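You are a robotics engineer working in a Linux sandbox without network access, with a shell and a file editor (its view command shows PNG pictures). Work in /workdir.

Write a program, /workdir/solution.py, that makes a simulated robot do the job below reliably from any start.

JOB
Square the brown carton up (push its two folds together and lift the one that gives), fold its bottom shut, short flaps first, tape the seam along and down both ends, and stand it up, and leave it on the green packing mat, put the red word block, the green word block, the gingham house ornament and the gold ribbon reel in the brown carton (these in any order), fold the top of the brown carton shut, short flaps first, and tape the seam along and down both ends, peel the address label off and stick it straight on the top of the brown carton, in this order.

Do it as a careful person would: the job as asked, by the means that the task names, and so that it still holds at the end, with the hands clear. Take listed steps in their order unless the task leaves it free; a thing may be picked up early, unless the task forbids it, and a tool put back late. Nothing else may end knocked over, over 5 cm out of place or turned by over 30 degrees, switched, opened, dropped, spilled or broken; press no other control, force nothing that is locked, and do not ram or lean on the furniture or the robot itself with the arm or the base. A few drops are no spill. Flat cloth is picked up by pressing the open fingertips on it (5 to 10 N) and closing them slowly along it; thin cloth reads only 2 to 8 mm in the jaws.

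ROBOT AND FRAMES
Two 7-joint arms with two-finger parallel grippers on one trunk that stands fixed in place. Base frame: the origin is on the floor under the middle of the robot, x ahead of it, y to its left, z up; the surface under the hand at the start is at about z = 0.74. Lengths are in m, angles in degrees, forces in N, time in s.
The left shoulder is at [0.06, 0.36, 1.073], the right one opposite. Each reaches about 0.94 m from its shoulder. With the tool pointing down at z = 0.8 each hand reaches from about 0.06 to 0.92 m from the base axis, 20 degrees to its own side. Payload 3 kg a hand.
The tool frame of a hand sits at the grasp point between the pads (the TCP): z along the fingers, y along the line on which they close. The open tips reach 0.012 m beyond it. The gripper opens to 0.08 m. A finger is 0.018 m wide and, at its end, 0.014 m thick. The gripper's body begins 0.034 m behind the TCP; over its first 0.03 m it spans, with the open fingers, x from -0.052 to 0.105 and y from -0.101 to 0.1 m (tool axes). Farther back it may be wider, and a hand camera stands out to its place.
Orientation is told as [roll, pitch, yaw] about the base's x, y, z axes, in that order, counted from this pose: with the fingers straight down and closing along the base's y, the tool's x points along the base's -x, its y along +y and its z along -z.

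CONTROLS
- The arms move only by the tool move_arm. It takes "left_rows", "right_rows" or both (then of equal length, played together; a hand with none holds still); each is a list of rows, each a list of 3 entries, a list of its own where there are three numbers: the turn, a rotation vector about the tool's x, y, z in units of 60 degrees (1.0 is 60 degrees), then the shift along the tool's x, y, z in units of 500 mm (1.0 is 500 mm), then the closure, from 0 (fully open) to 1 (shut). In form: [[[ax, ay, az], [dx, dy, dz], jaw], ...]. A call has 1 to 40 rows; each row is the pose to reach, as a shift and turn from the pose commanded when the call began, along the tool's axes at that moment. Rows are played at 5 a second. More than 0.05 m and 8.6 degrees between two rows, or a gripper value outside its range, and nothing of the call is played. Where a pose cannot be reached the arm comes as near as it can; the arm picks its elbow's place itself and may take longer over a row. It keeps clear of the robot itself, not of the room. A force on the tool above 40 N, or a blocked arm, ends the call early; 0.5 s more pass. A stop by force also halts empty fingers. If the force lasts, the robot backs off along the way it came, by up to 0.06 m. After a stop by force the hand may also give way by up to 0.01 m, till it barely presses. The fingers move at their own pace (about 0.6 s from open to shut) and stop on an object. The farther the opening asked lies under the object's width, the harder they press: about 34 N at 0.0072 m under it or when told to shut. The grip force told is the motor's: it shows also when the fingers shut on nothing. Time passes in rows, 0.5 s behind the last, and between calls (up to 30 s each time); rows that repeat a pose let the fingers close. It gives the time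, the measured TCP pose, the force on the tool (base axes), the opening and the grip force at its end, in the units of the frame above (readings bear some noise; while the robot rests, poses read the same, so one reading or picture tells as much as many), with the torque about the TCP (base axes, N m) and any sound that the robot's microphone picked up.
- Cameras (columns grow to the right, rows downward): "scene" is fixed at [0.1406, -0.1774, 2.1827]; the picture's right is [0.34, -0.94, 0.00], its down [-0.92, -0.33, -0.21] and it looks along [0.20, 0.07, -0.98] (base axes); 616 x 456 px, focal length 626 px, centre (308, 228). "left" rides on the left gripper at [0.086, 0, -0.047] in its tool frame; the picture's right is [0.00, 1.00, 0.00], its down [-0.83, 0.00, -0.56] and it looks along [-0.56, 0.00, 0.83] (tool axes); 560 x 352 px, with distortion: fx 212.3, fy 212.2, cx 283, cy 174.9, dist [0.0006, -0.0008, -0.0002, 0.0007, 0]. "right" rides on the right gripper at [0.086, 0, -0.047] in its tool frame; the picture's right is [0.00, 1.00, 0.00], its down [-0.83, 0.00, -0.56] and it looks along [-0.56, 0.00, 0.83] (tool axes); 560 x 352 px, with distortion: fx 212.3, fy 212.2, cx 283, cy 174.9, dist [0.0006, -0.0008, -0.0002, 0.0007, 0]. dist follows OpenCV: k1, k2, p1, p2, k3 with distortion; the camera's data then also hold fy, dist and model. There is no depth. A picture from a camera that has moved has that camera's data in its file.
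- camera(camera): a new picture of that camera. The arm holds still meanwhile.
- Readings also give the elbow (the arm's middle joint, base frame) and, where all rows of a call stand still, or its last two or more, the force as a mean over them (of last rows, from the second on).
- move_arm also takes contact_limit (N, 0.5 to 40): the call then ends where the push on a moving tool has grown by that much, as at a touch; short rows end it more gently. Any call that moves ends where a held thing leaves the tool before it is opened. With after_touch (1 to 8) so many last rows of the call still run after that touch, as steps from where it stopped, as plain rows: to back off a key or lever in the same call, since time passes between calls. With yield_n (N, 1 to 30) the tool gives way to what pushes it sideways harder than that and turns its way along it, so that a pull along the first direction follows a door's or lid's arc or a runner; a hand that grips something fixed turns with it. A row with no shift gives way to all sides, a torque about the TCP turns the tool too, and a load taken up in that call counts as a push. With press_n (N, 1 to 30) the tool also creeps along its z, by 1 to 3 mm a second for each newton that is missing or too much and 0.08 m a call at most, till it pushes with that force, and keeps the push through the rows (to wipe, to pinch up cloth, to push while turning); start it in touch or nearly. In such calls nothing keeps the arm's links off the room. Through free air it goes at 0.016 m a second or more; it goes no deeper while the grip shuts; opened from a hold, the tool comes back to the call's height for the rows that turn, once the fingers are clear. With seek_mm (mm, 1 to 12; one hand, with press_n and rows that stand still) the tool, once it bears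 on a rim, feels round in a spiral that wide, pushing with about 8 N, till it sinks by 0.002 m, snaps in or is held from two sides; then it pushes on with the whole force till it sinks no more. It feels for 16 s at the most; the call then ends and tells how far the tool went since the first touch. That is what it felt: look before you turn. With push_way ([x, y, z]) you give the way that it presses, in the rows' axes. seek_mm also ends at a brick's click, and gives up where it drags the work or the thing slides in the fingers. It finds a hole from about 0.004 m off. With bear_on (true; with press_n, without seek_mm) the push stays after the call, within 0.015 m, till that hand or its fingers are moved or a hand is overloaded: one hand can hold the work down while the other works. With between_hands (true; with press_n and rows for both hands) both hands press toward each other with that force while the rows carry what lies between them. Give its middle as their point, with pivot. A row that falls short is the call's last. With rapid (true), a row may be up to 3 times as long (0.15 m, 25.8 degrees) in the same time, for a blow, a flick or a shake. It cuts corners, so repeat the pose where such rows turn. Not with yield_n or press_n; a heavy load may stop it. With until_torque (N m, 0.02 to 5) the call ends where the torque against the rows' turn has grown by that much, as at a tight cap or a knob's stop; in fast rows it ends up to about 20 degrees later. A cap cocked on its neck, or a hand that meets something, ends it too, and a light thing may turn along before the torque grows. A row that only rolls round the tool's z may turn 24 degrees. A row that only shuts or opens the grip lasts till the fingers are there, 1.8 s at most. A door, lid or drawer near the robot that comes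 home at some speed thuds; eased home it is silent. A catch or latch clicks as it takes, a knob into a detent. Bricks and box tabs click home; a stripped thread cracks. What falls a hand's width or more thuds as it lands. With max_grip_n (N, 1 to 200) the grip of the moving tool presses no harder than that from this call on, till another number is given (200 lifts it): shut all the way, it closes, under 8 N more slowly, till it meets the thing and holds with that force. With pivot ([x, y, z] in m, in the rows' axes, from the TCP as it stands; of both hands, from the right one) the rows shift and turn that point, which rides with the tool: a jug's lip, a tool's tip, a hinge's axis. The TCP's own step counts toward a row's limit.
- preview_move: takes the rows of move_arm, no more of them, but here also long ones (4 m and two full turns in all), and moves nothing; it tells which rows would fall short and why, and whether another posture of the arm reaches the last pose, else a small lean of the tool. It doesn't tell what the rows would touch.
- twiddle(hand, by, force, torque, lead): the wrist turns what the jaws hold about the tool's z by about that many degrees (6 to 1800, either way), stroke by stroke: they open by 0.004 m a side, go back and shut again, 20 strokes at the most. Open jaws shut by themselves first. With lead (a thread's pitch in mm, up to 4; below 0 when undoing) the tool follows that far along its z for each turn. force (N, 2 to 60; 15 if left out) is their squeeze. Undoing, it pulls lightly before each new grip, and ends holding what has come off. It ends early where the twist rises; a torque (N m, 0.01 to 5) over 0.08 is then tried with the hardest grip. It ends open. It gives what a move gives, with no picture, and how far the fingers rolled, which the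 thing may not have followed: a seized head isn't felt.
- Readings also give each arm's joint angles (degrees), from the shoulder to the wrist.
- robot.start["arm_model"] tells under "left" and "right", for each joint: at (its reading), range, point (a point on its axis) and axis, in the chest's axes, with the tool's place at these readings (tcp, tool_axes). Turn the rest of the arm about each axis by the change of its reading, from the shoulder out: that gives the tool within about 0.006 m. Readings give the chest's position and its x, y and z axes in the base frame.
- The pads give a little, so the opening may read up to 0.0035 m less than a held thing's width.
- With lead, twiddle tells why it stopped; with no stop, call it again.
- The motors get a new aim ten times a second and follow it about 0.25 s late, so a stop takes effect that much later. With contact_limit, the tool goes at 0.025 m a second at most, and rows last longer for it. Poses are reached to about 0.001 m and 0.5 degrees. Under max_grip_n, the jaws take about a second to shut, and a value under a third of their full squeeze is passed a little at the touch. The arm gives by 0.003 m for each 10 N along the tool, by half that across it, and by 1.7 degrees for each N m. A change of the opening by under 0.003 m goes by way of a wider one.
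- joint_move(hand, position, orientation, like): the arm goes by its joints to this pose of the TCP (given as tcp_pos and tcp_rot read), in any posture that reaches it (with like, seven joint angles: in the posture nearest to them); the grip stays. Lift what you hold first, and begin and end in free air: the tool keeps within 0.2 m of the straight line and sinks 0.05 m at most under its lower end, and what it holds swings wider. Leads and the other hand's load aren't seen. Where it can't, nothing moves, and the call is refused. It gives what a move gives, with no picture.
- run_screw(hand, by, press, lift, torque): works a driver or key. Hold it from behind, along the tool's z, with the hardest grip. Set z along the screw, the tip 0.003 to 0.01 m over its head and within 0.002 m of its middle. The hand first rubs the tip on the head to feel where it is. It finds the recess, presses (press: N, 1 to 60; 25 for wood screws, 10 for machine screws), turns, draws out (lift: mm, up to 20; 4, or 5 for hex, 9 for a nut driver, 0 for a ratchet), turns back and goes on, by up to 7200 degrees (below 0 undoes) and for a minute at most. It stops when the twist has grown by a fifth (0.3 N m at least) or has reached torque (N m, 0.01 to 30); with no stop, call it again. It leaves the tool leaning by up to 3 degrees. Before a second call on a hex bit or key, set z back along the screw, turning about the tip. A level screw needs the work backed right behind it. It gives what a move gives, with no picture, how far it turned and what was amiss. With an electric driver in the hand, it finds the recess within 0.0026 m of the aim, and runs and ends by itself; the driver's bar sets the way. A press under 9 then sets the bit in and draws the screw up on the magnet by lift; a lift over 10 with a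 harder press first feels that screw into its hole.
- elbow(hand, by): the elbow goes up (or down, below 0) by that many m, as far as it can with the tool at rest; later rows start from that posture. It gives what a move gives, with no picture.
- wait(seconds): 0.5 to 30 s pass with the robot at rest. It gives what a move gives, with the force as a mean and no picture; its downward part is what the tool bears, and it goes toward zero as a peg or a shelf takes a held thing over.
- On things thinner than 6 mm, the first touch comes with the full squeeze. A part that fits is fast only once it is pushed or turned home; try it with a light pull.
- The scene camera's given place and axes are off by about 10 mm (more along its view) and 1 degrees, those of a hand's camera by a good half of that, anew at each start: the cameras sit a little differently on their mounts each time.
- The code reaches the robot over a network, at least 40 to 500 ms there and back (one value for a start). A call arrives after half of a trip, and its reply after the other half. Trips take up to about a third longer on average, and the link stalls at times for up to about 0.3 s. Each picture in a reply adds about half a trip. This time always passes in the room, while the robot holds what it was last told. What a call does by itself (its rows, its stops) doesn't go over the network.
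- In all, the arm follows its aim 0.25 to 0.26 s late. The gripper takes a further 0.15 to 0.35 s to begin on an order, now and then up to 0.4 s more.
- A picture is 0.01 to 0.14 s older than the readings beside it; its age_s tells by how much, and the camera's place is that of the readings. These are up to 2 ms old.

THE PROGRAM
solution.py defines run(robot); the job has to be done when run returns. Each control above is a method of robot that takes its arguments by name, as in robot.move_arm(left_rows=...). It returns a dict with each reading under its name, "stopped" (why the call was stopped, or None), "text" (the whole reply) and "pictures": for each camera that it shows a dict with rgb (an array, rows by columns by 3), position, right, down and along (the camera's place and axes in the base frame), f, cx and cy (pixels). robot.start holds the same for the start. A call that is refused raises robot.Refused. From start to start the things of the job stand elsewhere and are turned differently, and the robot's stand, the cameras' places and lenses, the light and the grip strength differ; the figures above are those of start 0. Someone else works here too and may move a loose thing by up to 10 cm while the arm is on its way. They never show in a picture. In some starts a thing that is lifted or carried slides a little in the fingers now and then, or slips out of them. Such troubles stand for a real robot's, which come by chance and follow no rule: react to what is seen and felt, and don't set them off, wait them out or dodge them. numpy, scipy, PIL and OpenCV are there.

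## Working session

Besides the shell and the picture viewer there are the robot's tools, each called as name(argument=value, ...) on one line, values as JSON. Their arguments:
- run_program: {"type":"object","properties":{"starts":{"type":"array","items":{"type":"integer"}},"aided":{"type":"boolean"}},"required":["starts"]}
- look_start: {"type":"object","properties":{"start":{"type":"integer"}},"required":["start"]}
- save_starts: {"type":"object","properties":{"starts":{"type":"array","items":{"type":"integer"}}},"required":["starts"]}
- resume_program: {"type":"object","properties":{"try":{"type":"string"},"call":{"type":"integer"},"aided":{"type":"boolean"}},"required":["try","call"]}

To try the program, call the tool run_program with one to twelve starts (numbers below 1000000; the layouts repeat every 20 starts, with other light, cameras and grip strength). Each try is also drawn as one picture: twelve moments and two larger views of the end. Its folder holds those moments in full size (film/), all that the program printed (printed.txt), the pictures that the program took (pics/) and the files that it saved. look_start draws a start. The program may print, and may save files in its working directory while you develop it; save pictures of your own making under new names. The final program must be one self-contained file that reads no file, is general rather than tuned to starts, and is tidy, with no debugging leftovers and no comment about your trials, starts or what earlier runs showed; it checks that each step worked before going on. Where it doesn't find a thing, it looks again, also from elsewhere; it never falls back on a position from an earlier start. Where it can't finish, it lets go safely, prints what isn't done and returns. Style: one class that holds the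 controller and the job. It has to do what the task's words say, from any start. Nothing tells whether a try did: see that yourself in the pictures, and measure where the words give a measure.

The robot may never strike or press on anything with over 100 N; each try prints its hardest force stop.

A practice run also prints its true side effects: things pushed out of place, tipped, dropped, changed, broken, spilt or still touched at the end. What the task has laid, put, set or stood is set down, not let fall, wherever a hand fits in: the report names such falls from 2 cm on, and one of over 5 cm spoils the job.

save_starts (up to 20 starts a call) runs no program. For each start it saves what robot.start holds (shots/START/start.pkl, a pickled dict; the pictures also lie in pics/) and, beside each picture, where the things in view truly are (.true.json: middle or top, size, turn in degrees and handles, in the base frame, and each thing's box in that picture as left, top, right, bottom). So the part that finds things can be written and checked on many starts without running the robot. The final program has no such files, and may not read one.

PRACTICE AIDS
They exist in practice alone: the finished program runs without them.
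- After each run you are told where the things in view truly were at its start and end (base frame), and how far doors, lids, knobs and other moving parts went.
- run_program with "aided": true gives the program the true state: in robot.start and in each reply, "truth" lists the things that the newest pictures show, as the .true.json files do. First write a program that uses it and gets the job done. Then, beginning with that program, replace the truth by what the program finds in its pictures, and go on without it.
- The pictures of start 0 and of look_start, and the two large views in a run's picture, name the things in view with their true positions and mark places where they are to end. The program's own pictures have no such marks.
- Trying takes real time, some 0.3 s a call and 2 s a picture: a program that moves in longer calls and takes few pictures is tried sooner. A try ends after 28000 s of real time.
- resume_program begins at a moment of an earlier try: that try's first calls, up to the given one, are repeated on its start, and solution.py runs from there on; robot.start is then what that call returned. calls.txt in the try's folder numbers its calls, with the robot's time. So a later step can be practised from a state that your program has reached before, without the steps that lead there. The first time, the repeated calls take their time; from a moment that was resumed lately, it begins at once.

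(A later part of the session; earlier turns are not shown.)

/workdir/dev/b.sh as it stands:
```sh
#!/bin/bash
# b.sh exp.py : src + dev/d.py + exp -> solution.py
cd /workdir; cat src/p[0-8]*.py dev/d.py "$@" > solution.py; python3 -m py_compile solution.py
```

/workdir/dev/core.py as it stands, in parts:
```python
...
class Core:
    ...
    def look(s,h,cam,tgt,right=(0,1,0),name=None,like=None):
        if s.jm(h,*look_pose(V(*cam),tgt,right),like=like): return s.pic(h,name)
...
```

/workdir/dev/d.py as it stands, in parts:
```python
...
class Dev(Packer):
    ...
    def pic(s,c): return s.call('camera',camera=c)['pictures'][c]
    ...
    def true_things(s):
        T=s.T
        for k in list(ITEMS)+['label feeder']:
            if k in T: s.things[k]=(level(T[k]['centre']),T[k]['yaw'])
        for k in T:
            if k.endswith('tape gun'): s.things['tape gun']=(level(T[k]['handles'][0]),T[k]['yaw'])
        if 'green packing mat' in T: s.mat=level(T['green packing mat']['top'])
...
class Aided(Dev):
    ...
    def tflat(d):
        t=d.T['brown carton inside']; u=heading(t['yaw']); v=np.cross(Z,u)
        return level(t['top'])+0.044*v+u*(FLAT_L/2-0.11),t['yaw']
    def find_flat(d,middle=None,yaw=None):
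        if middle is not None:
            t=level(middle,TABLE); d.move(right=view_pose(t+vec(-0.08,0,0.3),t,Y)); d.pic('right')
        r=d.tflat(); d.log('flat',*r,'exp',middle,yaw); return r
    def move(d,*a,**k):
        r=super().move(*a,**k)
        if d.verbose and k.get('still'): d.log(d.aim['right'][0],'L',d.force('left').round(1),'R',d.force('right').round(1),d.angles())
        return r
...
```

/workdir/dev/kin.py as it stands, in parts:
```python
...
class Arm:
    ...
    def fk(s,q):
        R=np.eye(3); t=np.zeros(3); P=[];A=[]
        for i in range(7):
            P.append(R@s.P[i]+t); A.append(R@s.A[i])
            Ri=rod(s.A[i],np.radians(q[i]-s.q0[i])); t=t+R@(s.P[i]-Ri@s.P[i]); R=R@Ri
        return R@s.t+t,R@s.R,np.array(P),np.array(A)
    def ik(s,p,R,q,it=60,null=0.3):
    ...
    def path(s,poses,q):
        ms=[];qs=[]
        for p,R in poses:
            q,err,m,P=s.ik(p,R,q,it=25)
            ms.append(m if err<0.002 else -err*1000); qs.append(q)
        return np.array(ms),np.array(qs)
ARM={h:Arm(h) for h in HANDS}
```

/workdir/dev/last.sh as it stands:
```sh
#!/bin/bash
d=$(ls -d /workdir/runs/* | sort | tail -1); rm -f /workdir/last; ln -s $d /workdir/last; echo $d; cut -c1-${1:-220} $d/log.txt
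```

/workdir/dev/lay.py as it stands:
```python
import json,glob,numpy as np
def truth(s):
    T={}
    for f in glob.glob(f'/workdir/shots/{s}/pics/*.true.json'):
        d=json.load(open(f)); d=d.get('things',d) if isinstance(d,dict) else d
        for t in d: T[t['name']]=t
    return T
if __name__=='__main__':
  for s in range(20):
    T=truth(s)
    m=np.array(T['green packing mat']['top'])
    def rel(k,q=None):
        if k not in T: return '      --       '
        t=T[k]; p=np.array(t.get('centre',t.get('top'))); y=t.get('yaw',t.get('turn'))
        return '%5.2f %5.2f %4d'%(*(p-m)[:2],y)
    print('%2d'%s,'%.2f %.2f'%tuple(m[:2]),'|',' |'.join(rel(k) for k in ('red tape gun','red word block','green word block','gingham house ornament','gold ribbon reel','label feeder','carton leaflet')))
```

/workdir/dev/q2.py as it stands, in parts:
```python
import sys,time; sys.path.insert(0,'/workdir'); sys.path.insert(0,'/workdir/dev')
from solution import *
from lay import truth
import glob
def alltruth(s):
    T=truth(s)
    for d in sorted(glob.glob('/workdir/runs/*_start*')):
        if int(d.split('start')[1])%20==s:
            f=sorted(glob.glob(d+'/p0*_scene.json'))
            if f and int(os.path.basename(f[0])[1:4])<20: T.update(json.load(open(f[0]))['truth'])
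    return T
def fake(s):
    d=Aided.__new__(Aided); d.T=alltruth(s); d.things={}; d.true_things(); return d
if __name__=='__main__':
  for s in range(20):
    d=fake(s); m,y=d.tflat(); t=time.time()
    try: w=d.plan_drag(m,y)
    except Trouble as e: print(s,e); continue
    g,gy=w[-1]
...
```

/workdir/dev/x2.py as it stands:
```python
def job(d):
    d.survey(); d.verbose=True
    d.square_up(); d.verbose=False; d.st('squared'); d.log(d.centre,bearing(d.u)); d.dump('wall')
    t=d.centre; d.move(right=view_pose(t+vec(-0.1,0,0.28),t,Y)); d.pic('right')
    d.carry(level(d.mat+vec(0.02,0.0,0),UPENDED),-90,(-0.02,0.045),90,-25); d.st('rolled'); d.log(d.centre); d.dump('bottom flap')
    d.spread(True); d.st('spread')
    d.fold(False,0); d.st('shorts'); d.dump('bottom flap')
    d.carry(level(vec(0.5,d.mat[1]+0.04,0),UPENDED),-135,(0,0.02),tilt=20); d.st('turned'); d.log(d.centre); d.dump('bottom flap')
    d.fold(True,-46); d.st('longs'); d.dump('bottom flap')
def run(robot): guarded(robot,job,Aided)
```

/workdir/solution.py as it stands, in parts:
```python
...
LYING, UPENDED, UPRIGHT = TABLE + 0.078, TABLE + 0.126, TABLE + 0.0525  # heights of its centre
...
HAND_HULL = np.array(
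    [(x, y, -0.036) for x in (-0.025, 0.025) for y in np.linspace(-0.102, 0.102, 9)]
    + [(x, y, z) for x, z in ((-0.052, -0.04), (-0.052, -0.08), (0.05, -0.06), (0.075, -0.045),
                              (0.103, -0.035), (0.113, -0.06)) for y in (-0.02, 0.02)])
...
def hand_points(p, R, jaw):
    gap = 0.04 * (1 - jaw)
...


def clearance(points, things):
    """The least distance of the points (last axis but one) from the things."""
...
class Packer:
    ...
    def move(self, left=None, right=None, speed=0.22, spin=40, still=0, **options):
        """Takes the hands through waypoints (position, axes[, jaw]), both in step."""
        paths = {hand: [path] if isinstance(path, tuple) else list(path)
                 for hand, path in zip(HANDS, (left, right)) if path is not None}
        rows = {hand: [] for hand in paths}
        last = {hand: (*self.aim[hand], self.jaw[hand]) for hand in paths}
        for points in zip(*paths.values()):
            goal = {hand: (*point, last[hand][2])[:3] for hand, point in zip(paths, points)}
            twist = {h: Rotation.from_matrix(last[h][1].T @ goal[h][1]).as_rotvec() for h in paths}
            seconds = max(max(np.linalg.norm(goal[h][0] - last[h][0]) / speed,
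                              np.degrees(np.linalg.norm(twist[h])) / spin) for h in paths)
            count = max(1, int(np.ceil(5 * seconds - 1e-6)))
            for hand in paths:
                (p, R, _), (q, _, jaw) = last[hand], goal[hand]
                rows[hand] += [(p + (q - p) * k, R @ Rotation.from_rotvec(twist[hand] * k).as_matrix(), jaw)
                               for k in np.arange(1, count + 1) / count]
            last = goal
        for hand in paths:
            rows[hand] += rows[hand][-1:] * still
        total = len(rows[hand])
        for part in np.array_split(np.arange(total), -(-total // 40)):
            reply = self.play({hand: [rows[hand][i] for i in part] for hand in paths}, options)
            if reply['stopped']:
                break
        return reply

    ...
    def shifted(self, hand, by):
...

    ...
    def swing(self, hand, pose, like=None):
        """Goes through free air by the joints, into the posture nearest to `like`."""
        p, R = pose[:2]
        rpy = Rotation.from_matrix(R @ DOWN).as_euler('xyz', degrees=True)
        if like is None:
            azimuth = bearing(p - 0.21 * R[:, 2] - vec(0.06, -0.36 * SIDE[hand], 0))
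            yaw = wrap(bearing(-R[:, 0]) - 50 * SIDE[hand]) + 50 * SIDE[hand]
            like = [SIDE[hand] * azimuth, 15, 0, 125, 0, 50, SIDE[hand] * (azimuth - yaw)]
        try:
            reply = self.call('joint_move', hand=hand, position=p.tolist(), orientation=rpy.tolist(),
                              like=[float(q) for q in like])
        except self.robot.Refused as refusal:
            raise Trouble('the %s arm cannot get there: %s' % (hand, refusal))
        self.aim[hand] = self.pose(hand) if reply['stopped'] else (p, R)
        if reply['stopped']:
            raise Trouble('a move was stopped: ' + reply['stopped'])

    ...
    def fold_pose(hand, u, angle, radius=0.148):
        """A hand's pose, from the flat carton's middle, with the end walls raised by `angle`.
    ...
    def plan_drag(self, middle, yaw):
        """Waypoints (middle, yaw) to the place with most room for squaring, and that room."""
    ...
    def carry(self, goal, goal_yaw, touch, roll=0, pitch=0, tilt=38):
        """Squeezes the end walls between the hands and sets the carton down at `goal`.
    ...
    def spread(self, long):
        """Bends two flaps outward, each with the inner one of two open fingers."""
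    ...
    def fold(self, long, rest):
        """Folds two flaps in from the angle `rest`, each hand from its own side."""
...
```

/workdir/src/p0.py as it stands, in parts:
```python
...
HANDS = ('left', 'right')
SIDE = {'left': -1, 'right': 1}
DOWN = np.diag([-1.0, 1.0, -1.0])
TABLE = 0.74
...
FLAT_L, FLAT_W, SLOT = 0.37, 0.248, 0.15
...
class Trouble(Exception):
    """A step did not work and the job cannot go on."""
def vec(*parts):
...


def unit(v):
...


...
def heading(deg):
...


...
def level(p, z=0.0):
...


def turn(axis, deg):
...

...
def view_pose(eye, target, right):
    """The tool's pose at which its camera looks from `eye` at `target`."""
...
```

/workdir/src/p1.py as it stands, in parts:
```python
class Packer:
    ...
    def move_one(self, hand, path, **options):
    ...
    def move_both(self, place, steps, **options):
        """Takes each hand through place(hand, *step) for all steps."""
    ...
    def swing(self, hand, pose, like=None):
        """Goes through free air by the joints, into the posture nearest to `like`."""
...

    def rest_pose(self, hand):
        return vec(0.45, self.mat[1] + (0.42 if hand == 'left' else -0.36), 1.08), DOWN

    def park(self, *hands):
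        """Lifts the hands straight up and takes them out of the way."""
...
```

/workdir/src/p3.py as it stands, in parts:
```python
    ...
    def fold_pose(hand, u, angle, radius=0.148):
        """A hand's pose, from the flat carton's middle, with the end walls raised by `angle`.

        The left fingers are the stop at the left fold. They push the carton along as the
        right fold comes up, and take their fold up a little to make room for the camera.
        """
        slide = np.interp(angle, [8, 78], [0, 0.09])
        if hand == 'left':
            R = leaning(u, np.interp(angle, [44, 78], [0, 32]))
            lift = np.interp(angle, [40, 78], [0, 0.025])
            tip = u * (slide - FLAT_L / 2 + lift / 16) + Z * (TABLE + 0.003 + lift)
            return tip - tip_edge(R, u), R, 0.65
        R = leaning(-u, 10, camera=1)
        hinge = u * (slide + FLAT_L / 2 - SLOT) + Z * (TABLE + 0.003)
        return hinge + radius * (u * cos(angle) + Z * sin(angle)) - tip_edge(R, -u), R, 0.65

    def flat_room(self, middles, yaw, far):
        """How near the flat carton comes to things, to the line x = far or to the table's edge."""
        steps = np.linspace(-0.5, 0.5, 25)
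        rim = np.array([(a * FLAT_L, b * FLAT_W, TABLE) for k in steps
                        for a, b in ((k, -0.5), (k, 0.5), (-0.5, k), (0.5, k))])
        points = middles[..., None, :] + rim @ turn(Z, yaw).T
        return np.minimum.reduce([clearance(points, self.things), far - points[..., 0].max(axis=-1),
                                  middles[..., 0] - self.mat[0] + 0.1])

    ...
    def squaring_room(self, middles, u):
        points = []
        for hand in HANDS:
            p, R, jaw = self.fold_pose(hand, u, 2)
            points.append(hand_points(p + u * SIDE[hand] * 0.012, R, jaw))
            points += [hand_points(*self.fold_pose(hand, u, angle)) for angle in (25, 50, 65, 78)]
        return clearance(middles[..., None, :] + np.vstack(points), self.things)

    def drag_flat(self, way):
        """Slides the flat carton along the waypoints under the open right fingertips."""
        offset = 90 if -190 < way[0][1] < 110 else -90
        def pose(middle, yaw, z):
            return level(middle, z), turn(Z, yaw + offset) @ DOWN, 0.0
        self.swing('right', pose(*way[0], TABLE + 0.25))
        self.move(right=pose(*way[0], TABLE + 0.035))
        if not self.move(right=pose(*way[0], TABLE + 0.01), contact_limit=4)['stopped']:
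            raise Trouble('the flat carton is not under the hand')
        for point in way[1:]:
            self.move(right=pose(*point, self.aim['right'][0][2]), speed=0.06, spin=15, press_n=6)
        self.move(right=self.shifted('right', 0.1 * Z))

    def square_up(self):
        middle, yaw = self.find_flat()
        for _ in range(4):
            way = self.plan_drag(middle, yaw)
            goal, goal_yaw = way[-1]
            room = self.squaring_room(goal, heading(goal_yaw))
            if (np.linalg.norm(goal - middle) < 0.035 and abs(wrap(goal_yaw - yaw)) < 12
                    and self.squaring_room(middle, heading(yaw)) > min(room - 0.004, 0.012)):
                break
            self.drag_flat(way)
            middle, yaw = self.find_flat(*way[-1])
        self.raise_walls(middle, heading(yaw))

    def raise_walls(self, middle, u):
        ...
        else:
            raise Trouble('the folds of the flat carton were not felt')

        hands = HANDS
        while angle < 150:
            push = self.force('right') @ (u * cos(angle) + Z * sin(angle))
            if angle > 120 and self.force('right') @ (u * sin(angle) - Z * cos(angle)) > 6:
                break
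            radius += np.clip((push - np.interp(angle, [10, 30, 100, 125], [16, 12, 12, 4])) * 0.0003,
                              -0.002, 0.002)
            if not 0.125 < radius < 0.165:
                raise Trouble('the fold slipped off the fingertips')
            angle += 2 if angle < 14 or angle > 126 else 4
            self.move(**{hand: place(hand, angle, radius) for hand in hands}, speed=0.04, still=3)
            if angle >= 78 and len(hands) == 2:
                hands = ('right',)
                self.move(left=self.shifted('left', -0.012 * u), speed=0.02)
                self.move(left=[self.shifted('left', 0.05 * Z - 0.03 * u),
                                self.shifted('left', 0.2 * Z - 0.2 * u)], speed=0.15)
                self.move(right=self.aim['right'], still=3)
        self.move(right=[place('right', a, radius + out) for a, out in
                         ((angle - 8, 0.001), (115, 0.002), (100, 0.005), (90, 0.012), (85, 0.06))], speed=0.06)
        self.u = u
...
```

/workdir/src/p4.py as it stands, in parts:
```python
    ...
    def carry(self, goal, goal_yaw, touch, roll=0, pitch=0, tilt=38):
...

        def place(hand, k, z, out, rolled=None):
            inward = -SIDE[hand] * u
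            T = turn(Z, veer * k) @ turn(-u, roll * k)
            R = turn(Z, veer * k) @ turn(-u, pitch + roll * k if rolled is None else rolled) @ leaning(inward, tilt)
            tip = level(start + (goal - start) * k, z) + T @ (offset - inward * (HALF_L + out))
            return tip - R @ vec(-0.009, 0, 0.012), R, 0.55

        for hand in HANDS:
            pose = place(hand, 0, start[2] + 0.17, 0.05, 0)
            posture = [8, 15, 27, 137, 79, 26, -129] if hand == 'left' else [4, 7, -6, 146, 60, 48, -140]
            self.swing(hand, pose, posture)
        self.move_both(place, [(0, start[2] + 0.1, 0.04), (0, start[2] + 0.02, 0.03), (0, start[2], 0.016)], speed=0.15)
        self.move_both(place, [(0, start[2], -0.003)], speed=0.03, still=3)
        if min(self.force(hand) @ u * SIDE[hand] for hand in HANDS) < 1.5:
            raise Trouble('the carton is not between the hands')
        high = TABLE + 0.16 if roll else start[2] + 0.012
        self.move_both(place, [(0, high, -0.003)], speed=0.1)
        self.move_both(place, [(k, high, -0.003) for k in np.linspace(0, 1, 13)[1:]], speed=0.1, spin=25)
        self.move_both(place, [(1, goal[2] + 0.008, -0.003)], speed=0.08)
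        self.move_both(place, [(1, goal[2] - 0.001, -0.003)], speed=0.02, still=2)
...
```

```bash
cd /workdir; dev/last.sh 200
```

```text
/workdir/runs/036_start0
#16 flat [0.472,-0.227,0.] -80.000 exp None None
#34 flat [0.443,-0.226,0.] -99.000 exp [0.446,-0.225,0.] -120.000
#52 flat [0.442,-0.225,0.] -111.000 exp [0.446,-0.225,0.] -120.000
#70 flat [0.443,-0.222,0.] -113.000 exp [0.446,-0.225,0.] -120.000
#75 [0.367,-0.403,0.758] L [0.,-0.,-0.1] R [-0.1,-0.1,0.] bw=178 fbf=0 ftf=0 lw=2
#76 [0.368,-0.4,0.758] L [1.,3.3,0.4] R [-1.4,-3.3,0.1] bw=178 fbf=0 ftf=0 lw=2
#77 [0.369,-0.397,0.758] L [2.3,6.6,1.1] R [-2.5,-6.,-0.2] bw=178 fbf=0 ftf=0 lw=2
#78 [0.37,-0.394,0.758] L [3.1,7.8,1.] R [-3.8,-8.5,1.1] bw=178 fbf=0 ftf=0 lw=2
#79 [0.371,-0.392,0.758] L [4.4,10.8,1.6] R [-4.3,-11.6,0.2] bw=178 fbf=0 ftf=0 lw=2
#80 [0.372,-0.39,0.758] L [5.,12.5,1.7] R [-5.3,-13.4,-0.1] bw=178 fbf=0 ftf=0 lw=2
#81 [0.372,-0.39,0.763] L [4.5,13.1,2.] R [-5.1,-12.8,0.1] bw=176 fbf=0 ftf=0 lw=3
#82 [0.373,-0.389,0.767] L [5.1,13.6,2.2] R [-5.6,-14.3,0.7] bw=174 fbf=0 ftf=0 lw=5
#83 [0.373,-0.388,0.772] L [5.2,13.7,2.2] R [-5.4,-13.5,0.8] bw=172 fbf=0 ftf=0 lw=7
#84 [0.372,-0.389,0.777] L [5.8,15.5,4.3] R [-5.4,-13.4,1.2] bw=170 fbf=0 ftf=0 lw=9
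#85 [0.372,-0.39,0.781] L [6.2,16.4,2.2] R [-6.2,-15.7,1.4] bw=168 fbf=0 ftf=0 lw=11
#86 [0.371,-0.392,0.786] L [6.1,15.6,1.9] R [-6.5,-14.6,1.7] bw=167 fbf=0 ftf=0 lw=12
#87 [0.37,-0.395,0.795] L [6.8,16.6,1.6] R [-6.2,-14.6,2.4] bw=163 fbf=0 ftf=0 lw=16
#88 [0.369,-0.397,0.804] L [7.,17.8,2.2] R [-6.9,-16.4,3.9] bw=159 fbf=0 ftf=0 lw=20
#89 [0.368,-0.399,0.813] L [6.4,16.7,2.9] R [-6.2,-13.9,4.6] bw=156 fbf=0 ftf=0 lw=23
#90 [0.368,-0.4,0.822] L [5.9,13.7,2.7] R [-4.9,-11.6,4.3] bw=152 fbf=0 ftf=0 lw=27
#91 [0.367,-0.401,0.83] L [7.,15.,2.3] R [-5.3,-12.5,6.1] bw=148 fbf=0 ftf=0 lw=31
#92 [0.367,-0.401,0.839] L [5.1,13.7,0.6] R [-5.1,-11.1,5.8] bw=144 fbf=0 ftf=0 lw=35
#93 [0.368,-0.4,0.846] L [5.3,13.8,0.5] R [-4.8,-11.,7.] bw=141 fbf=0 ftf=0 lw=38
#94 [0.368,-0.399,0.854] L [5.2,12.8,-1.3] R [-4.4,-10.5,7.6] bw=136 fbf=0 ftf=0 lw=43
#95 [0.369,-0.397,0.861] L [5.5,12.3,-1.1] R [-4.6,-10.1,9.1] bw=131 fbf=0 ftf=0 lw=48
#96 [0.37,-0.395,0.867] L [5.3,10.5,-0.8] R [-3.7,-9.1,8.8] bw=126 fbf=0 ftf=0 lw=53
#97 [0.371,-0.392,0.873] L [4.6,12.7,-0.5] R [-4.7,-9.2,11.1] bw=121 fbf=0 ftf=0 lw=58
#98 [0.372,-0.39,0.879] L [4.9,10.6,-0.5] R [-3.5,-8.4,11.7] bw=116 fbf=0 ftf=0 lw=63
#99 [0.373,-0.387,0.884] L [4.1,9.1,-0.6] R [-2.8,-6.4,10.] bw=111 fbf=0 ftf=0 lw=68
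#100 [0.375,-0.383,0.887] L [4.1,10.2,-0.4] R [-2.8,-5.7,11.9] bw=106 fbf=0 ftf=0 lw=73
#101 [0.377,-0.379,0.891] L [3.2,8.3,-0.5] R [-2.7,-4.7,10.9] bw=101 fbf=0 ftf=0 lw=78
#102 [0.378,-0.375,0.893] L [3.2,8.2,-0.2] R [-2.5,-4.8,14.3] bw=97 fbf=0 ftf=0 lw=82
#105 [0.378,-0.375,0.893] L [0.,0.,-0.2] R [0.1,-0.,0.1] bw=148 ftf=0 lw=31
#106 [0.382,-0.365,0.893] L [0.1,-0.,0.2] R [0.1,0.2,-0.] bw=148 ftf=0 lw=31
#107 [0.386,-0.356,0.892] L [0.2,0.3,-0.1] R [0.1,0.2,0.1] bw=148 ftf=0 lw=31
#108 [0.39,-0.347,0.89] L [0.2,0.,-0.1] R [-0.2,-0.,-0.1] bw=148 ftf=0 lw=31
#109 [0.394,-0.339,0.888] L [0.1,-0.,-0.2] R [0.2,-0.4,-0.] bw=148 ftf=0 lw=31
#110 [0.397,-0.33,0.885] L [-0.,-0.5,-0.] R [-0.,-0.,0.] bw=148 ftf=0 lw=31
#111 [0.401,-0.322,0.881] L [-0.2,0.4,0.] R [0.1,0.2,-0.2] bw=148 ftf=0 lw=31
#112 [0.404,-0.315,0.877] L [0.1,-0.,-0.2] R [-0.2,-0.2,0.] bw=148 ftf=0 lw=31
#113 [0.407,-0.307,0.873] L [-0.,-0.,-0.3] R [0.,-0.,-0.] bw=148 ftf=0 lw=31
#114 [0.41,-0.301,0.867] L [0.2,0.3,0.] R [0.1,0.4,-0.] bw=148 ftf=0 lw=31
#114 EXC Trouble('the fold slipped off the fingertips') [('guarded', 510), ('job', 542), ('square_up', 333), ('raise_walls', 364)] [-16,17,39,118,27,52,-108] [-12,-8,25,166,37,20,91]
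#114 END t=173
```

```bash
cd /workdir; python3 - <<'E'
s=open('src/p3.py').read()
s=s.replace("np.interp(angle, [44, 78], [0, 32])","np.interp(angle, [46, 86], [0, 38])").replace("np.interp(angle, [40, 78], [0, 0.025])","np.interp(angle, [40, 86], [0, 0.036])").replace("lift / 16","lift / 12")
s=s.replace("(25, 50, 65, 78)","(25, 50, 70, 86)").replace("angle >= 78 and","angle >= 86 and")
s=s.replace("np.interp(angle, [10, 30, 100, 125], [16, 12, 12, 4])","np.interp(angle, [10, 30, 65, 80, 92, 125], [16, 12, 12, 17, 15, 4])")
s=s.replace("""                        for a, b in ((k, -0.5), (k, 0.5), (-0.5, k), (0.5, k))])
""","""                        for a, b in ((k, -0.5), (k, 0.5), (-0.5, k), (0.5, k))]
                       + [(a, b, TABLE + 0.066) for a in (-0.214, 0.214) for b in (-0.025, 0.025)])
""")
a=s.index("    def drag_flat"); b=s.index("    def square_up")
s=s[:a]+'''    def drag_flat(self, way):
        """Slides the flat carton along the waypoints under the open fingertips of both hands."""
        offset = 90 if -190 < way[0][1] < 15 else -90

        def place(hand, middle, yaw, z):
            return level(middle + heading(yaw + offset - 90) * SIDE[hand] * 0.112, z), turn(Z, yaw + offset) @ DOWN, 0.0

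        self.hover(place, (*way[0], TABLE + 0.25))
        self.move_both(place, [(*way[0], TABLE + 0.032)])
        depth = {}
        for hand in HANDS:
            if not self.move_one(hand, place(hand, *way[0], TABLE + 0.015), contact_limit=3)['stopped']:
                raise Trouble('the flat carton is not under the hand')
            depth[hand] = self.pose(hand)[0][2] - 0.0015
        self.move_both(lambda hand, middle, yaw: place(hand, middle, yaw, depth[hand]), way, speed=0.06, spin=15)
        self.move_both(place, [(*way[-1], TABLE + 0.1)])

'''+s[b:]
s=s.replace("""        for hand in HANDS:
            self.swing(hand, place(hand, 2, out=0.012, up=0.26))
""","""        self.hover(place, (2, SLOT, 0.012, 0.26))
""")
open('src/p3.py','w').write(s)
s=open('src/p4.py').read()
s=s.replace("""        for hand in HANDS:
            pose = place(hand, 0, start[2] + 0.17, 0.05, 0)
            posture = [8, 15, 27, 137, 79, 26, -129] if hand == 'left' else [4, 7, -6, 146, 60, 48, -140]
            self.swing(hand, pose, posture)
""","""        self.hover(place, (0, start[2] + 0.17, 0.05, 0),
                   {'left': [8, 15, 27, 137, 79, 26, -129], 'right': [4, 7, -6, 146, 60, 48, -140]})
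""")
s=s.replace("""        for hand in HANDS:
            self.swing(hand, place(hand, 0, 0.02, 0.13))
""","""        self.hover(place, (0, 0.02, 0.13))
""").replace("""        for hand in HANDS:
            self.swing(hand, place(hand, rest, 0.02, 0.14))
""","""        self.hover(place, (rest, 0.02, 0.14))
""")
open('src/p4.py','w').write(s)
s=open('src/p1.py').read()
s=s.replace("    def rest_pose(",'''    def hover(self, place, step, postures=None):
        """Swings both hands to place(hand, *step), each well apart from the other, and closes in."""
        goal = {hand: place(hand, *step) for hand in HANDS}
        apart = unit(level(goal['right'][0] - goal['left'][0]))
        self.move(**{hand: (level(self.aim[hand][0] - 0.03 * SIDE[hand] * Y, max(self.aim[hand][0][2], goal[hand][0][2])),
                            self.aim[hand][1], goal[hand][2]) for hand in HANDS})
        for hand in sorted(HANDS, key=lambda h: SIDE[h] * (self.aim[h][0] - goal[h][0]) @ apart):
            p, R, _ = goal[hand]
            self.swing(hand, (p + SIDE[hand] * (0.02 * apart - 0.07 * Y), R), postures and postures[hand])
        self.move(**goal)

    def rest_pose(''')
open('src/p1.py','w').write(s)
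s=open('dev/d.py').read()
s=s.replace("t=level(middle,TABLE); d.move(right=view_pose(t+vec(-0.08,0,0.3),t,Y)); d.pic('right')","d.look(level(middle,TABLE))")
s+='''    def look(d,t,h='right'):
        o='left' if h=='right' else 'right'
        d.park(o); d.move_one(h,(level(d.aim[h][0],max(d.aim[h][0][2],t[2]+0.2)),d.aim[h][1],0.0)); d.swing(h,view_pose(t+vec(-0.08,0,0.3),t,Y)); d.pic(h)
'''
open('dev/d.py','w').write(s)
s=open('dev/x2.py').read()
s=s.replace("d.verbose=True","d.verbose=lambda: d.T['brown carton left wall']['now']>75").replace("t=d.centre; d.move(right=view_pose(t+vec(-0.1,0,0.28),t,Y)); d.pic('right')","d.look(d.centre)")
open('dev/x2.py','w').write(s)
E
sed -i 's/if d.verbose and k.get/if d.verbose and d.verbose() and k.get/' dev/d.py; dev/b.sh dev/x2.py
```

```text
(no output)
```

resume_program(try="036_start0", call=1, aided=true)

```text
start 0: the program ran to its end; ended at 183 s after 96 calls; force stops 0; side effects: none; picture: runs/037_start0/film.png
truly, at the start (base frame, m): green packing mat top [0.466, -0.185, 0.74], turned -90.0 degrees; red word block middle [0.48, 0.197, 0.758], turned 6.0 degrees; brown carton inside top [0.416, -0.161, 0.818], turned -80.0 degrees; green word block middle [0.363, 0.28, 0.758], turned -130.0 degrees; gingham house ornament middle [0.381, 0.039, 0.751], turned -166.0 degrees; gold ribbon reel middle [0.38, 0.152, 0.754], turned 53.0 degrees; address label middle [0.611, 0.14, 0.815], turned -110.0 degrees; label feeder middle [0.647, 0.127, 0.777], turned -110.0 degrees; brown carton back top flap middle [0.574, -0.286, 0.751], turned to 0.0 degrees (shut 90.0, open 0.0); brown carton back wall middle [0.486, -0.301, 0.751], turned to 178.0 degrees (shut 90.0, open 0.0); red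 tape gun middle [0.491, -0.519, 0.769], turned 24.0 degrees; brown carton back bottom flap middle [0.399, -0.316, 0.751], turned to 0.0 degrees (shut 90.0, open 0.0); brown carton front top flap middle [0.548, -0.138, 0.742], turned to 0.0 degrees (shut 90.0, open 0.0); carton leaflet middle [0.868, -0.276, 0.873], turned -83.0 degrees; brown carton left top flap middle [0.538, -0.104, 0.748], turned to 0.0 degrees (shut 90.0, open 0.0); brown carton left wall middle [0.454, -0.119, 0.748], turned to 2.0 degrees (shut 90.0, open 0.0)
truly, at the end (base frame, m): brown carton middle [0.444, -0.246, 0.742], turned -115.0 degrees; red word block middle [0.48, 0.197, 0.758], turned 6.0 degrees; green word block middle [0.363, 0.28, 0.758], turned -130.0 degrees; gingham house ornament middle [0.381, 0.039, 0.751], turned -166.0 degrees; gold ribbon reel middle [0.38, 0.152, 0.754], turned 53.0 degrees; address label middle [0.611, 0.14, 0.815], turned -110.0 degrees; brown carton left wall middle [0.492, -0.144, 0.819], turned to 91.1 degrees (shut 90.0, open 0.0); brown carton left bottom flap middle [0.415, -0.108, 0.819], turned to 0.0 degrees (shut 90.0, open 0.0); brown carton back wall middle [0.446, -0.244, 0.895], turned to 88.9 degrees (shut 90.0, open 0.0); brown carton right wall middle [0.398, -0.346, 0.819], turned to 91.1 degrees (shut 90.0, open 0.0); brown carton right bottom flap middle [0.321, -0.31, 0.819], turned to -0.0 degrees (shut 90.0, open 0.0); brown carton back bottom flap middle [0.365, -0.206, 0.895], turned to 0.1 degrees (shut 90.0, open 0.0); brown carton left top flap middle [0.569, -0.18, 0.819], turned to 0.0 degrees (shut 90.0, open 0.0); brown carton right top flap middle [0.475, -0.382, 0.819], turned to -0.0 degrees (shut 90.0,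 open 0.0); brown carton back top flap middle [0.526, -0.281, 0.895], turned to 0.1 degrees (shut 90.0, open 0.0); red tape gun middle [0.491, -0.519, 0.769], turned 24.0 degrees
truly, parts that move: brown carton back top flap turns from 90 (shut) to 0 (open) degrees: 0 at the start, 0 to 0.1 on the way, 0.1 at the end; brown carton back wall turns from 90 (shut) to 0 (open) degrees: 178 at the start, 45 to 178 on the way, 88.9 at the end; brown carton back bottom flap turns from 90 (shut) to 0 (open) degrees: 0 at the start, 0 to 0.1 on the way, 0.1 at the end; brown carton front top flap turns from 90 (shut) to 0 (open) degrees: 0 at the start, 0 to 0.1 on the way, 0.1 at the end; brown carton left top flap turns from 90 (shut) to 0 (open) degrees: 0 at the start, 0 to 0 on the way, 0 at the end; brown carton left wall turns from 90 (shut) to 0 (open) degrees: 2 at the start, 2 to 135 on the way, 91.1 at the end; brown carton left bottom flap turns from 90 (shut) to 0 (open) degrees: 0 at the start, 0 to 0 on the way, 0 at the end; brown carton front bottom flap turns from 90 (shut) to 0 (open) degrees: 0 at the start, 0 to 0.1 on the way, 0.1 at the end
```

```bash
cd /workdir; dev/last.sh 200
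```

```text
/workdir/runs/037_start0
#16 flat [0.472,-0.227,0.] -80.000 exp None None
#30 flat [0.452,-0.229,0.] -115.000 exp [0.446,-0.225,0.] -120.000
#64 [0.38,-0.383,0.892] L [4.3,8.5,-0.1] R [-2.,-5.1,12.3] bw=100 fbf=0 lw=79
#65 [0.382,-0.379,0.894] L [4.,7.4,-0.] R [-2.3,-4.7,13.5] bw=95 fbf=0 lw=84
#66 [0.386,-0.37,0.895] L [3.6,7.6,0.] R [-4.7,-2.6,17.1] bw=90 fbf=0 lw=90
#67 [0.391,-0.361,0.896] L [2.9,4.9,-0.4] R [-3.3,-2.4,17.5] bw=85 fbf=0 lw=94
#70 [0.391,-0.361,0.896] L [-0.3,-0.1,-0.1] R [-2.5,-2.2,17.6] bbf=0 btf=0 bw=95 fbf=0 ftf=0 lw=84
#71 [0.395,-0.352,0.897] L [0.2,-0.2,-0.] R [-0.4,-1.8,18.5] bbf=0 btf=0 bw=91 fbf=0 ftf=0 lw=88
#72 [0.399,-0.343,0.898] L [-0.,0.,-0.2] R [1.,-1.3,16.2] bbf=0 btf=0 bw=87 fbf=0 ftf=0 lw=92
#73 [0.403,-0.333,0.897] L [-0.1,0.,0.3] R [2.2,-0.7,16.2] bbf=0 btf=0 bw=83 fbf=0 ftf=0 lw=96
#74 [0.408,-0.324,0.896] L [0.1,0.2,-0.3] R [3.6,-0.1,14.4] bbf=0 btf=0 bw=79 fbf=0 ftf=0 lw=100
#75 [0.412,-0.315,0.895] L [0.1,-0.2,0.] R [2.,1.,12.2] bbf=0 btf=0 bw=75 fbf=0 ftf=0 lw=104
#76 [0.416,-0.306,0.892] L [0.4,-0.,-0.1] R [0.2,3.4,14.] bbf=0 btf=0 bw=71 fbf=0 ftf=0 lw=108
#77 [0.42,-0.297,0.89] L [0.,-0.,0.] R [0.3,3.3,9.8] bbf=0 btf=0 bw=67 fbf=0 ftf=0 lw=112
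#78 [0.424,-0.288,0.886] L [-0.1,0.,0.2] R [0.8,3.1,8.9] bbf=0 btf=0 bw=63 fbf=0 ftf=0 lw=116
#79 [0.429,-0.279,0.881] L [0.,0.1,0.2] R [1.2,1.7,6.1] bbf=0 btf=0 bw=59 fbf=0 ftf=0 lw=120
#80 [0.432,-0.271,0.876] L [-0.2,0.,0.1] R [0.7,1.5,3.4] bbf=0 btf=0 bw=53 fbf=0 ftf=0 lw=126
#81 [0.436,-0.264,0.869] L [-0.3,0.3,-0.] R [0.8,0.8,2.4] bbf=0 btf=0 bw=48 fbf=0 ftf=0 lw=131
#82 [0.437,-0.26,0.865] L [-0.1,0.4,-0.] R [-0.2,-0.2,1.1] bbf=0 btf=0 bw=46 fbf=0 ftf=0 lw=133
#83 [0.439,-0.258,0.861] L [0.2,0.1,-0.2] R [-1.4,-1.6,5.9] bbf=0 btf=0 bw=45 fbf=0 ftf=0 lw=135
#84 [0.44,-0.254,0.857] L [-0.2,0.2,-0.1] R [-3.7,-4.5,16.5] bbf=0 btf=0 bw=45 fbf=0 ftf=0 lw=135
#86 squared t=158 L [-0.2,0.,0.2] R [0.1,-0.,-0.2] bbf=0 btf=0 bw=88 fbf=0 ftf=0 lw=91
#86 [0.445,-0.244,0.818] -115.000
#86    back wall [0.446,-0.244,0.895] [0.399,-0.343,0.893] 88.900
#86    left wall [0.492,-0.144,0.819] [0.492,-0.144,0.894] 91.100
#96  ! right hand out of reach, approached as far as the arm can: row 3 (row 3: joint 4 at its end (1 is at the shoulder); short by 0.015 m and 5.0 degrees)
#96 EXC Trouble('a pose is out of reach') [('carry', 414), ('move_both', 213), ('move', 545), ('move', 182), ('play', 203)] [31,12,11,123,64,33,-132] [-79,-76,51,174,83,102,-143]
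#96 END t=183
```

```bash
cd /workdir
cat > dev/mock.py <<'E'
import sys; sys.path.insert(0,'/workdir'); sys.path.insert(0,'/workdir/dev')
import kin
from solution import *
from q2 import alltruth
K=np.linspace(0,1,8)[:,None]
def links(h,q):
    t,R,P,A=kin.ARM[h].fk(q); c=[P[1],P[3],P[4],P[6],t-R[:,2]*0.1]
    return np.vstack([a+K*(b-a) for a,b in zip(c,c[1:])])
BOX=np.array([(x,y,z) for x in(-.025,.025) for y in np.linspace(-.102,.102,9) for z in(-.037,-.1)])
class Mock(Packer):
    def __init__(s,lay):
        s.T=alltruth(lay); s.things={}; Dev.true_things(s); s.sounds=''
        if 'tape gun' not in s.things: s.things['tape gun']=(s.mat+vec(-0.04,-0.32,0),5)
        s.qs={h:kin.ARM[h].q0.copy() for h in HANDS}; s.aim={h:s.rest_pose(h) for h in HANDS}; s.jaw={h:0. for h in HANDS}; s.read={}
        s.rep={}; s.stage('init'); s.skip=()
        for h in HANDS: s.swing(h,s.aim[h])
    def stage(s,n): s.cur=s.rep.setdefault(n,dict(m=99,c=1,a=1,hh=1))
    def pose(s,h): return s.aim[h]
    def force(s,h): return s.u*SIDE[h]*5
    def check(s,hs):
        c=s.cur
        for h in hs:
            q,err,m,P=kin.ARM[h].ik(*s.aim[h],s.qs[h],it=10,null=0.1)
            if err>0.002: q,err,m,P=kin.ARM[h].ik(*s.aim[h],q,it=40,null=0.1)
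            s.qs[h]=q; m=m if err<0.002 else -err*1000
            if m<c['m']: c['m']=m; c['q']=h[0]+str(np.round(q).astype(int).tolist())
            pts=hand_points(*s.aim[h],s.jaw[h])
            for k,v in s.things.items():
                if k in s.skip: continue
                d=clearance(pts,{k:v})
                if d<c['c']: c['c']=d; c['w']=h[0]+':'+k.split()[-1]
            d=pts[:len(HAND_HULL),2].min()-TABLE
            if d<c['c']: c['c']=d; c['w']=h[0]+':table'
        c['a']=min(c['a'],np.linalg.norm(links('left',s.qs['left'])[:,None]-links('right',s.qs['right'])[None],axis=-1).min())
        a,b=[np.vstack([hand_points(*s.aim[h],s.jaw[h]),s.aim[h][0]+BOX@s.aim[h][1].T]) for h in HANDS]
        c['hh']=min(c['hh'],np.linalg.norm(a[:,None]-b[None],axis=-1).min())
    def play(s,rows,opt):
        n=len(next(iter(rows.values())))
        for i in sorted(set(range(2,n,3))|{n-1}):
            for h in rows: s.aim[h],s.jaw[h]=rows[h][i][:2],rows[h][i][2]
            s.check(rows)
        return {'stopped':'x' if 'contact_limit' in opt else None}
    class robot:
        class Refused(Exception): pass
    def call(s,control,**a):
        if control=='joint_move':
            h=a['hand']; R=Rotation.from_euler('xyz',a['orientation'],degrees=True).as_matrix()@DOWN
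            A=kin.ARM[h]; s.qs[h]=A.ik(vec(*a['position']),R,np.clip(a['like'],A.lo,A.hi),null=0.02)[0]; s.aim[h]=(vec(*a['position']),R); s.check([h])
        return {'stopped':None}
def report(fn,lays=range(20)):
    import multiprocessing as mp
    global FN; FN=fn
    with mp.Pool(2) as p: R=p.map(one,list(lays))
    for st in R[0]:
        if st=='init': continue
        rs=[(l,r[st]) for l,r in zip(lays,R) if st in r]
        f=lambda k,n,g:' '.join(g(l,r) for l,r in sorted(rs,key=lambda x:x[1][k])[:n])
        w=min(rs,key=lambda x:x[1]['m'])[1]
        print('%-8s'%st,'joint',f('m',3,lambda l,r:'%d:%.0f'%(l,r['m'])),w.get('q'),'| clr',f('c',3,lambda l,r:'%d:%.0f%s'%(l,r['c']*1000,r.get('w'))),'| arm',f('a',1,lambda l,r:'%d:%.0f'%(l,r['a']*1000)),'| hand',f('hh',1,lambda l,r:'%d:%.0f'%(l,r['hh']*1000)))
def one(l):
    m=Mock(l); FN(m); return m.rep
E
cat > dev/m1.py <<'E'
from mock import *
def fn(d):
    mid,yaw=Aided.tflat(d); w=d.plan_drag(mid,yaw)
    d.stage('drag'); d.drag_flat(w); g,gy=w[-1]; u=d.u=heading(gy)
    d.stage('square')
    def place(h,a,up=0):
        p,R,j=d.fold_pose(h,u,a); return g+p+Z*up,R,j
    d.hover(place,(2,0.26)); d.move_both(place,[(2,),(30,),(60,),(86,)]); d.move(left=d.shifted('left',0.2*Z-0.2*u)); d.move(right=[place('right',a) for a in(110,135)])
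    d.centre=level(g+u*0.0175,LYING)
    spot=vec(0.5,d.mat[1]+0.0,0)
    d.stage('move'); d.carry(level(spot,LYING),-90,(0,0.03),tilt=20)
    d.stage('roll1'); d.carry(level(spot,UPENDED),-90,(-0.02,0.045),90,-25)
    d.stage('spread'); d.spread(True)
    d.stage('shorts'); d.fold(False,0)
    d.stage('turn'); d.carry(level(vec(0.5,d.mat[1]+0.04,0),UPENDED),-135,(0,0.02),tilt=20)
    d.stage('longs'); d.fold(True,-46)
    d.stage('back'); d.carry(level(spot,UPENDED),-90,(0,0.02),tilt=20)
    d.stage('roll2'); d.carry(level(spot,LYING),-90,(0.045,0.02),-90,65)
    d.stage('roll3'); d.carry(level(spot-0.04*Y,UPRIGHT),-90,(0.03,0.045),-90,65,tilt=28)
    d.stage('spread2'); d.spread(True); d.spread(False)
    d.stage('shorts2'); d.fold(False,-50)
    d.stage('turn2'); d.carry(level(vec(np.clip(0.53,d.mat[0]-.025,d.mat[0]+.025),d.mat[1]+0.04,0),UPRIGHT),-135,(0,0.03),tilt=20)
    d.stage('longs2'); d.fold(True,-46)
report(fn)
E
cd dev; time OMP_NUM_THREADS=1 OPENBLAS_NUM_THREADS=1 python3 m1.py
```

```text
drag     joint 10:1 14:6 0:6 l[103, 44, -69, 100, 44, 69, 118] | clr 8:-8r:gun 1:-7r:gun 3:0r:gun | arm 10:110 | hand 10:19
square   joint 7:-38 0:-9 4:0 r[-44, 0, 69, 156, 20, 16, 119] | clr 18:6l:block 0:7l:table 1:7l:table | arm 18:253 | hand 4:54
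move     joint 4:-16 0:-14 1:0 r[13, -5, -2, 141, 12, 39, 119] | clr 18:37l:feeder 7:38l:feeder 13:38l:feeder | arm 18:308 | hand 11:174
roll1    joint 0:16 1:16 4:16 l[26, 23, 20, 122, 138, 9, -193] | clr 9:21r:gun 18:27l:feeder 0:28r:gun | arm 3:362 | hand 3:215
spread   joint 3:-590 16:-590 0:-7 l[49, 99, 5, 6, 0, 119, -43] | clr 2:138l:feeder 3:138l:feeder 5:138l:feeder | arm 7:173 | hand 7:19
shorts   joint 3:-22 16:-22 0:24 l[41, 60, 8, 21, -1, 94, -45] | clr 9:84r:gun 16:106l:block 4:106l:block | arm 3:132 | hand 3:23
turn     joint 3:-6 16:-6 0:0 r[-5, -36, 16, 174, 44, 31, -72] | clr 18:65l:feeder 2:65l:feeder 16:73l:feeder | arm 7:198 | hand 3:85
longs    joint 0:8 1:8 4:8 r[-6, -58, 7, 166, 24, 60, -56] | clr 9:118r:gun 18:122l:feeder 1:127l:block | arm 7:155 | hand 0:1
back     joint 3:1 16:1 0:3 r[1, -23, 15, 173, 54, 20, -79] | clr 18:65l:feeder 2:65l:feeder 16:73l:feeder | arm 7:299 | hand 0:148
roll2    joint 3:1 16:1 0:17 l[-3, 53, 63, 126, 45, -32, -121] | clr 9:21r:gun 18:26l:feeder 1:27r:gun | arm 7:365 | hand 3:215
roll3    joint 2:1 5:1 14:1 l[6, 38, 45, 140, 32, -32, -95] | clr 9:9r:gun 1:18r:gun 12:18r:gun | arm 7:286 | hand 0:192
spread2  joint 3:-66 16:-66 0:-26 l[44, 83, 6, 15, 0, 75, -45] | clr 18:27l:feeder 0:45r:gun 1:45r:gun | arm 7:175 | hand 0:19
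shorts2  joint 3:25 16:25 7:25 r[-14, 6, 15, 149, 7, 25, -95] | clr 9:40r:gun 18:49l:feeder 0:57r:gun | arm 0:132 | hand 3:23
turn2    joint 16:-39 0:-35 1:-35 r[-17, -44, 28, 174, 53, 40, -79] | clr 3:11l:feeder 5:11l:feeder 16:11l:feeder | arm 0:198 | hand 3:85
longs2   joint 0:1 1:1 6:1 r[-14, -59, 19, 173, 38, 55, -66] | clr 16:54l:block 9:56l:block 17:57l:block | arm 12:155 | hand 0:1
real	0m30.058s
user	0m56.461s
sys	0m1.522s
```

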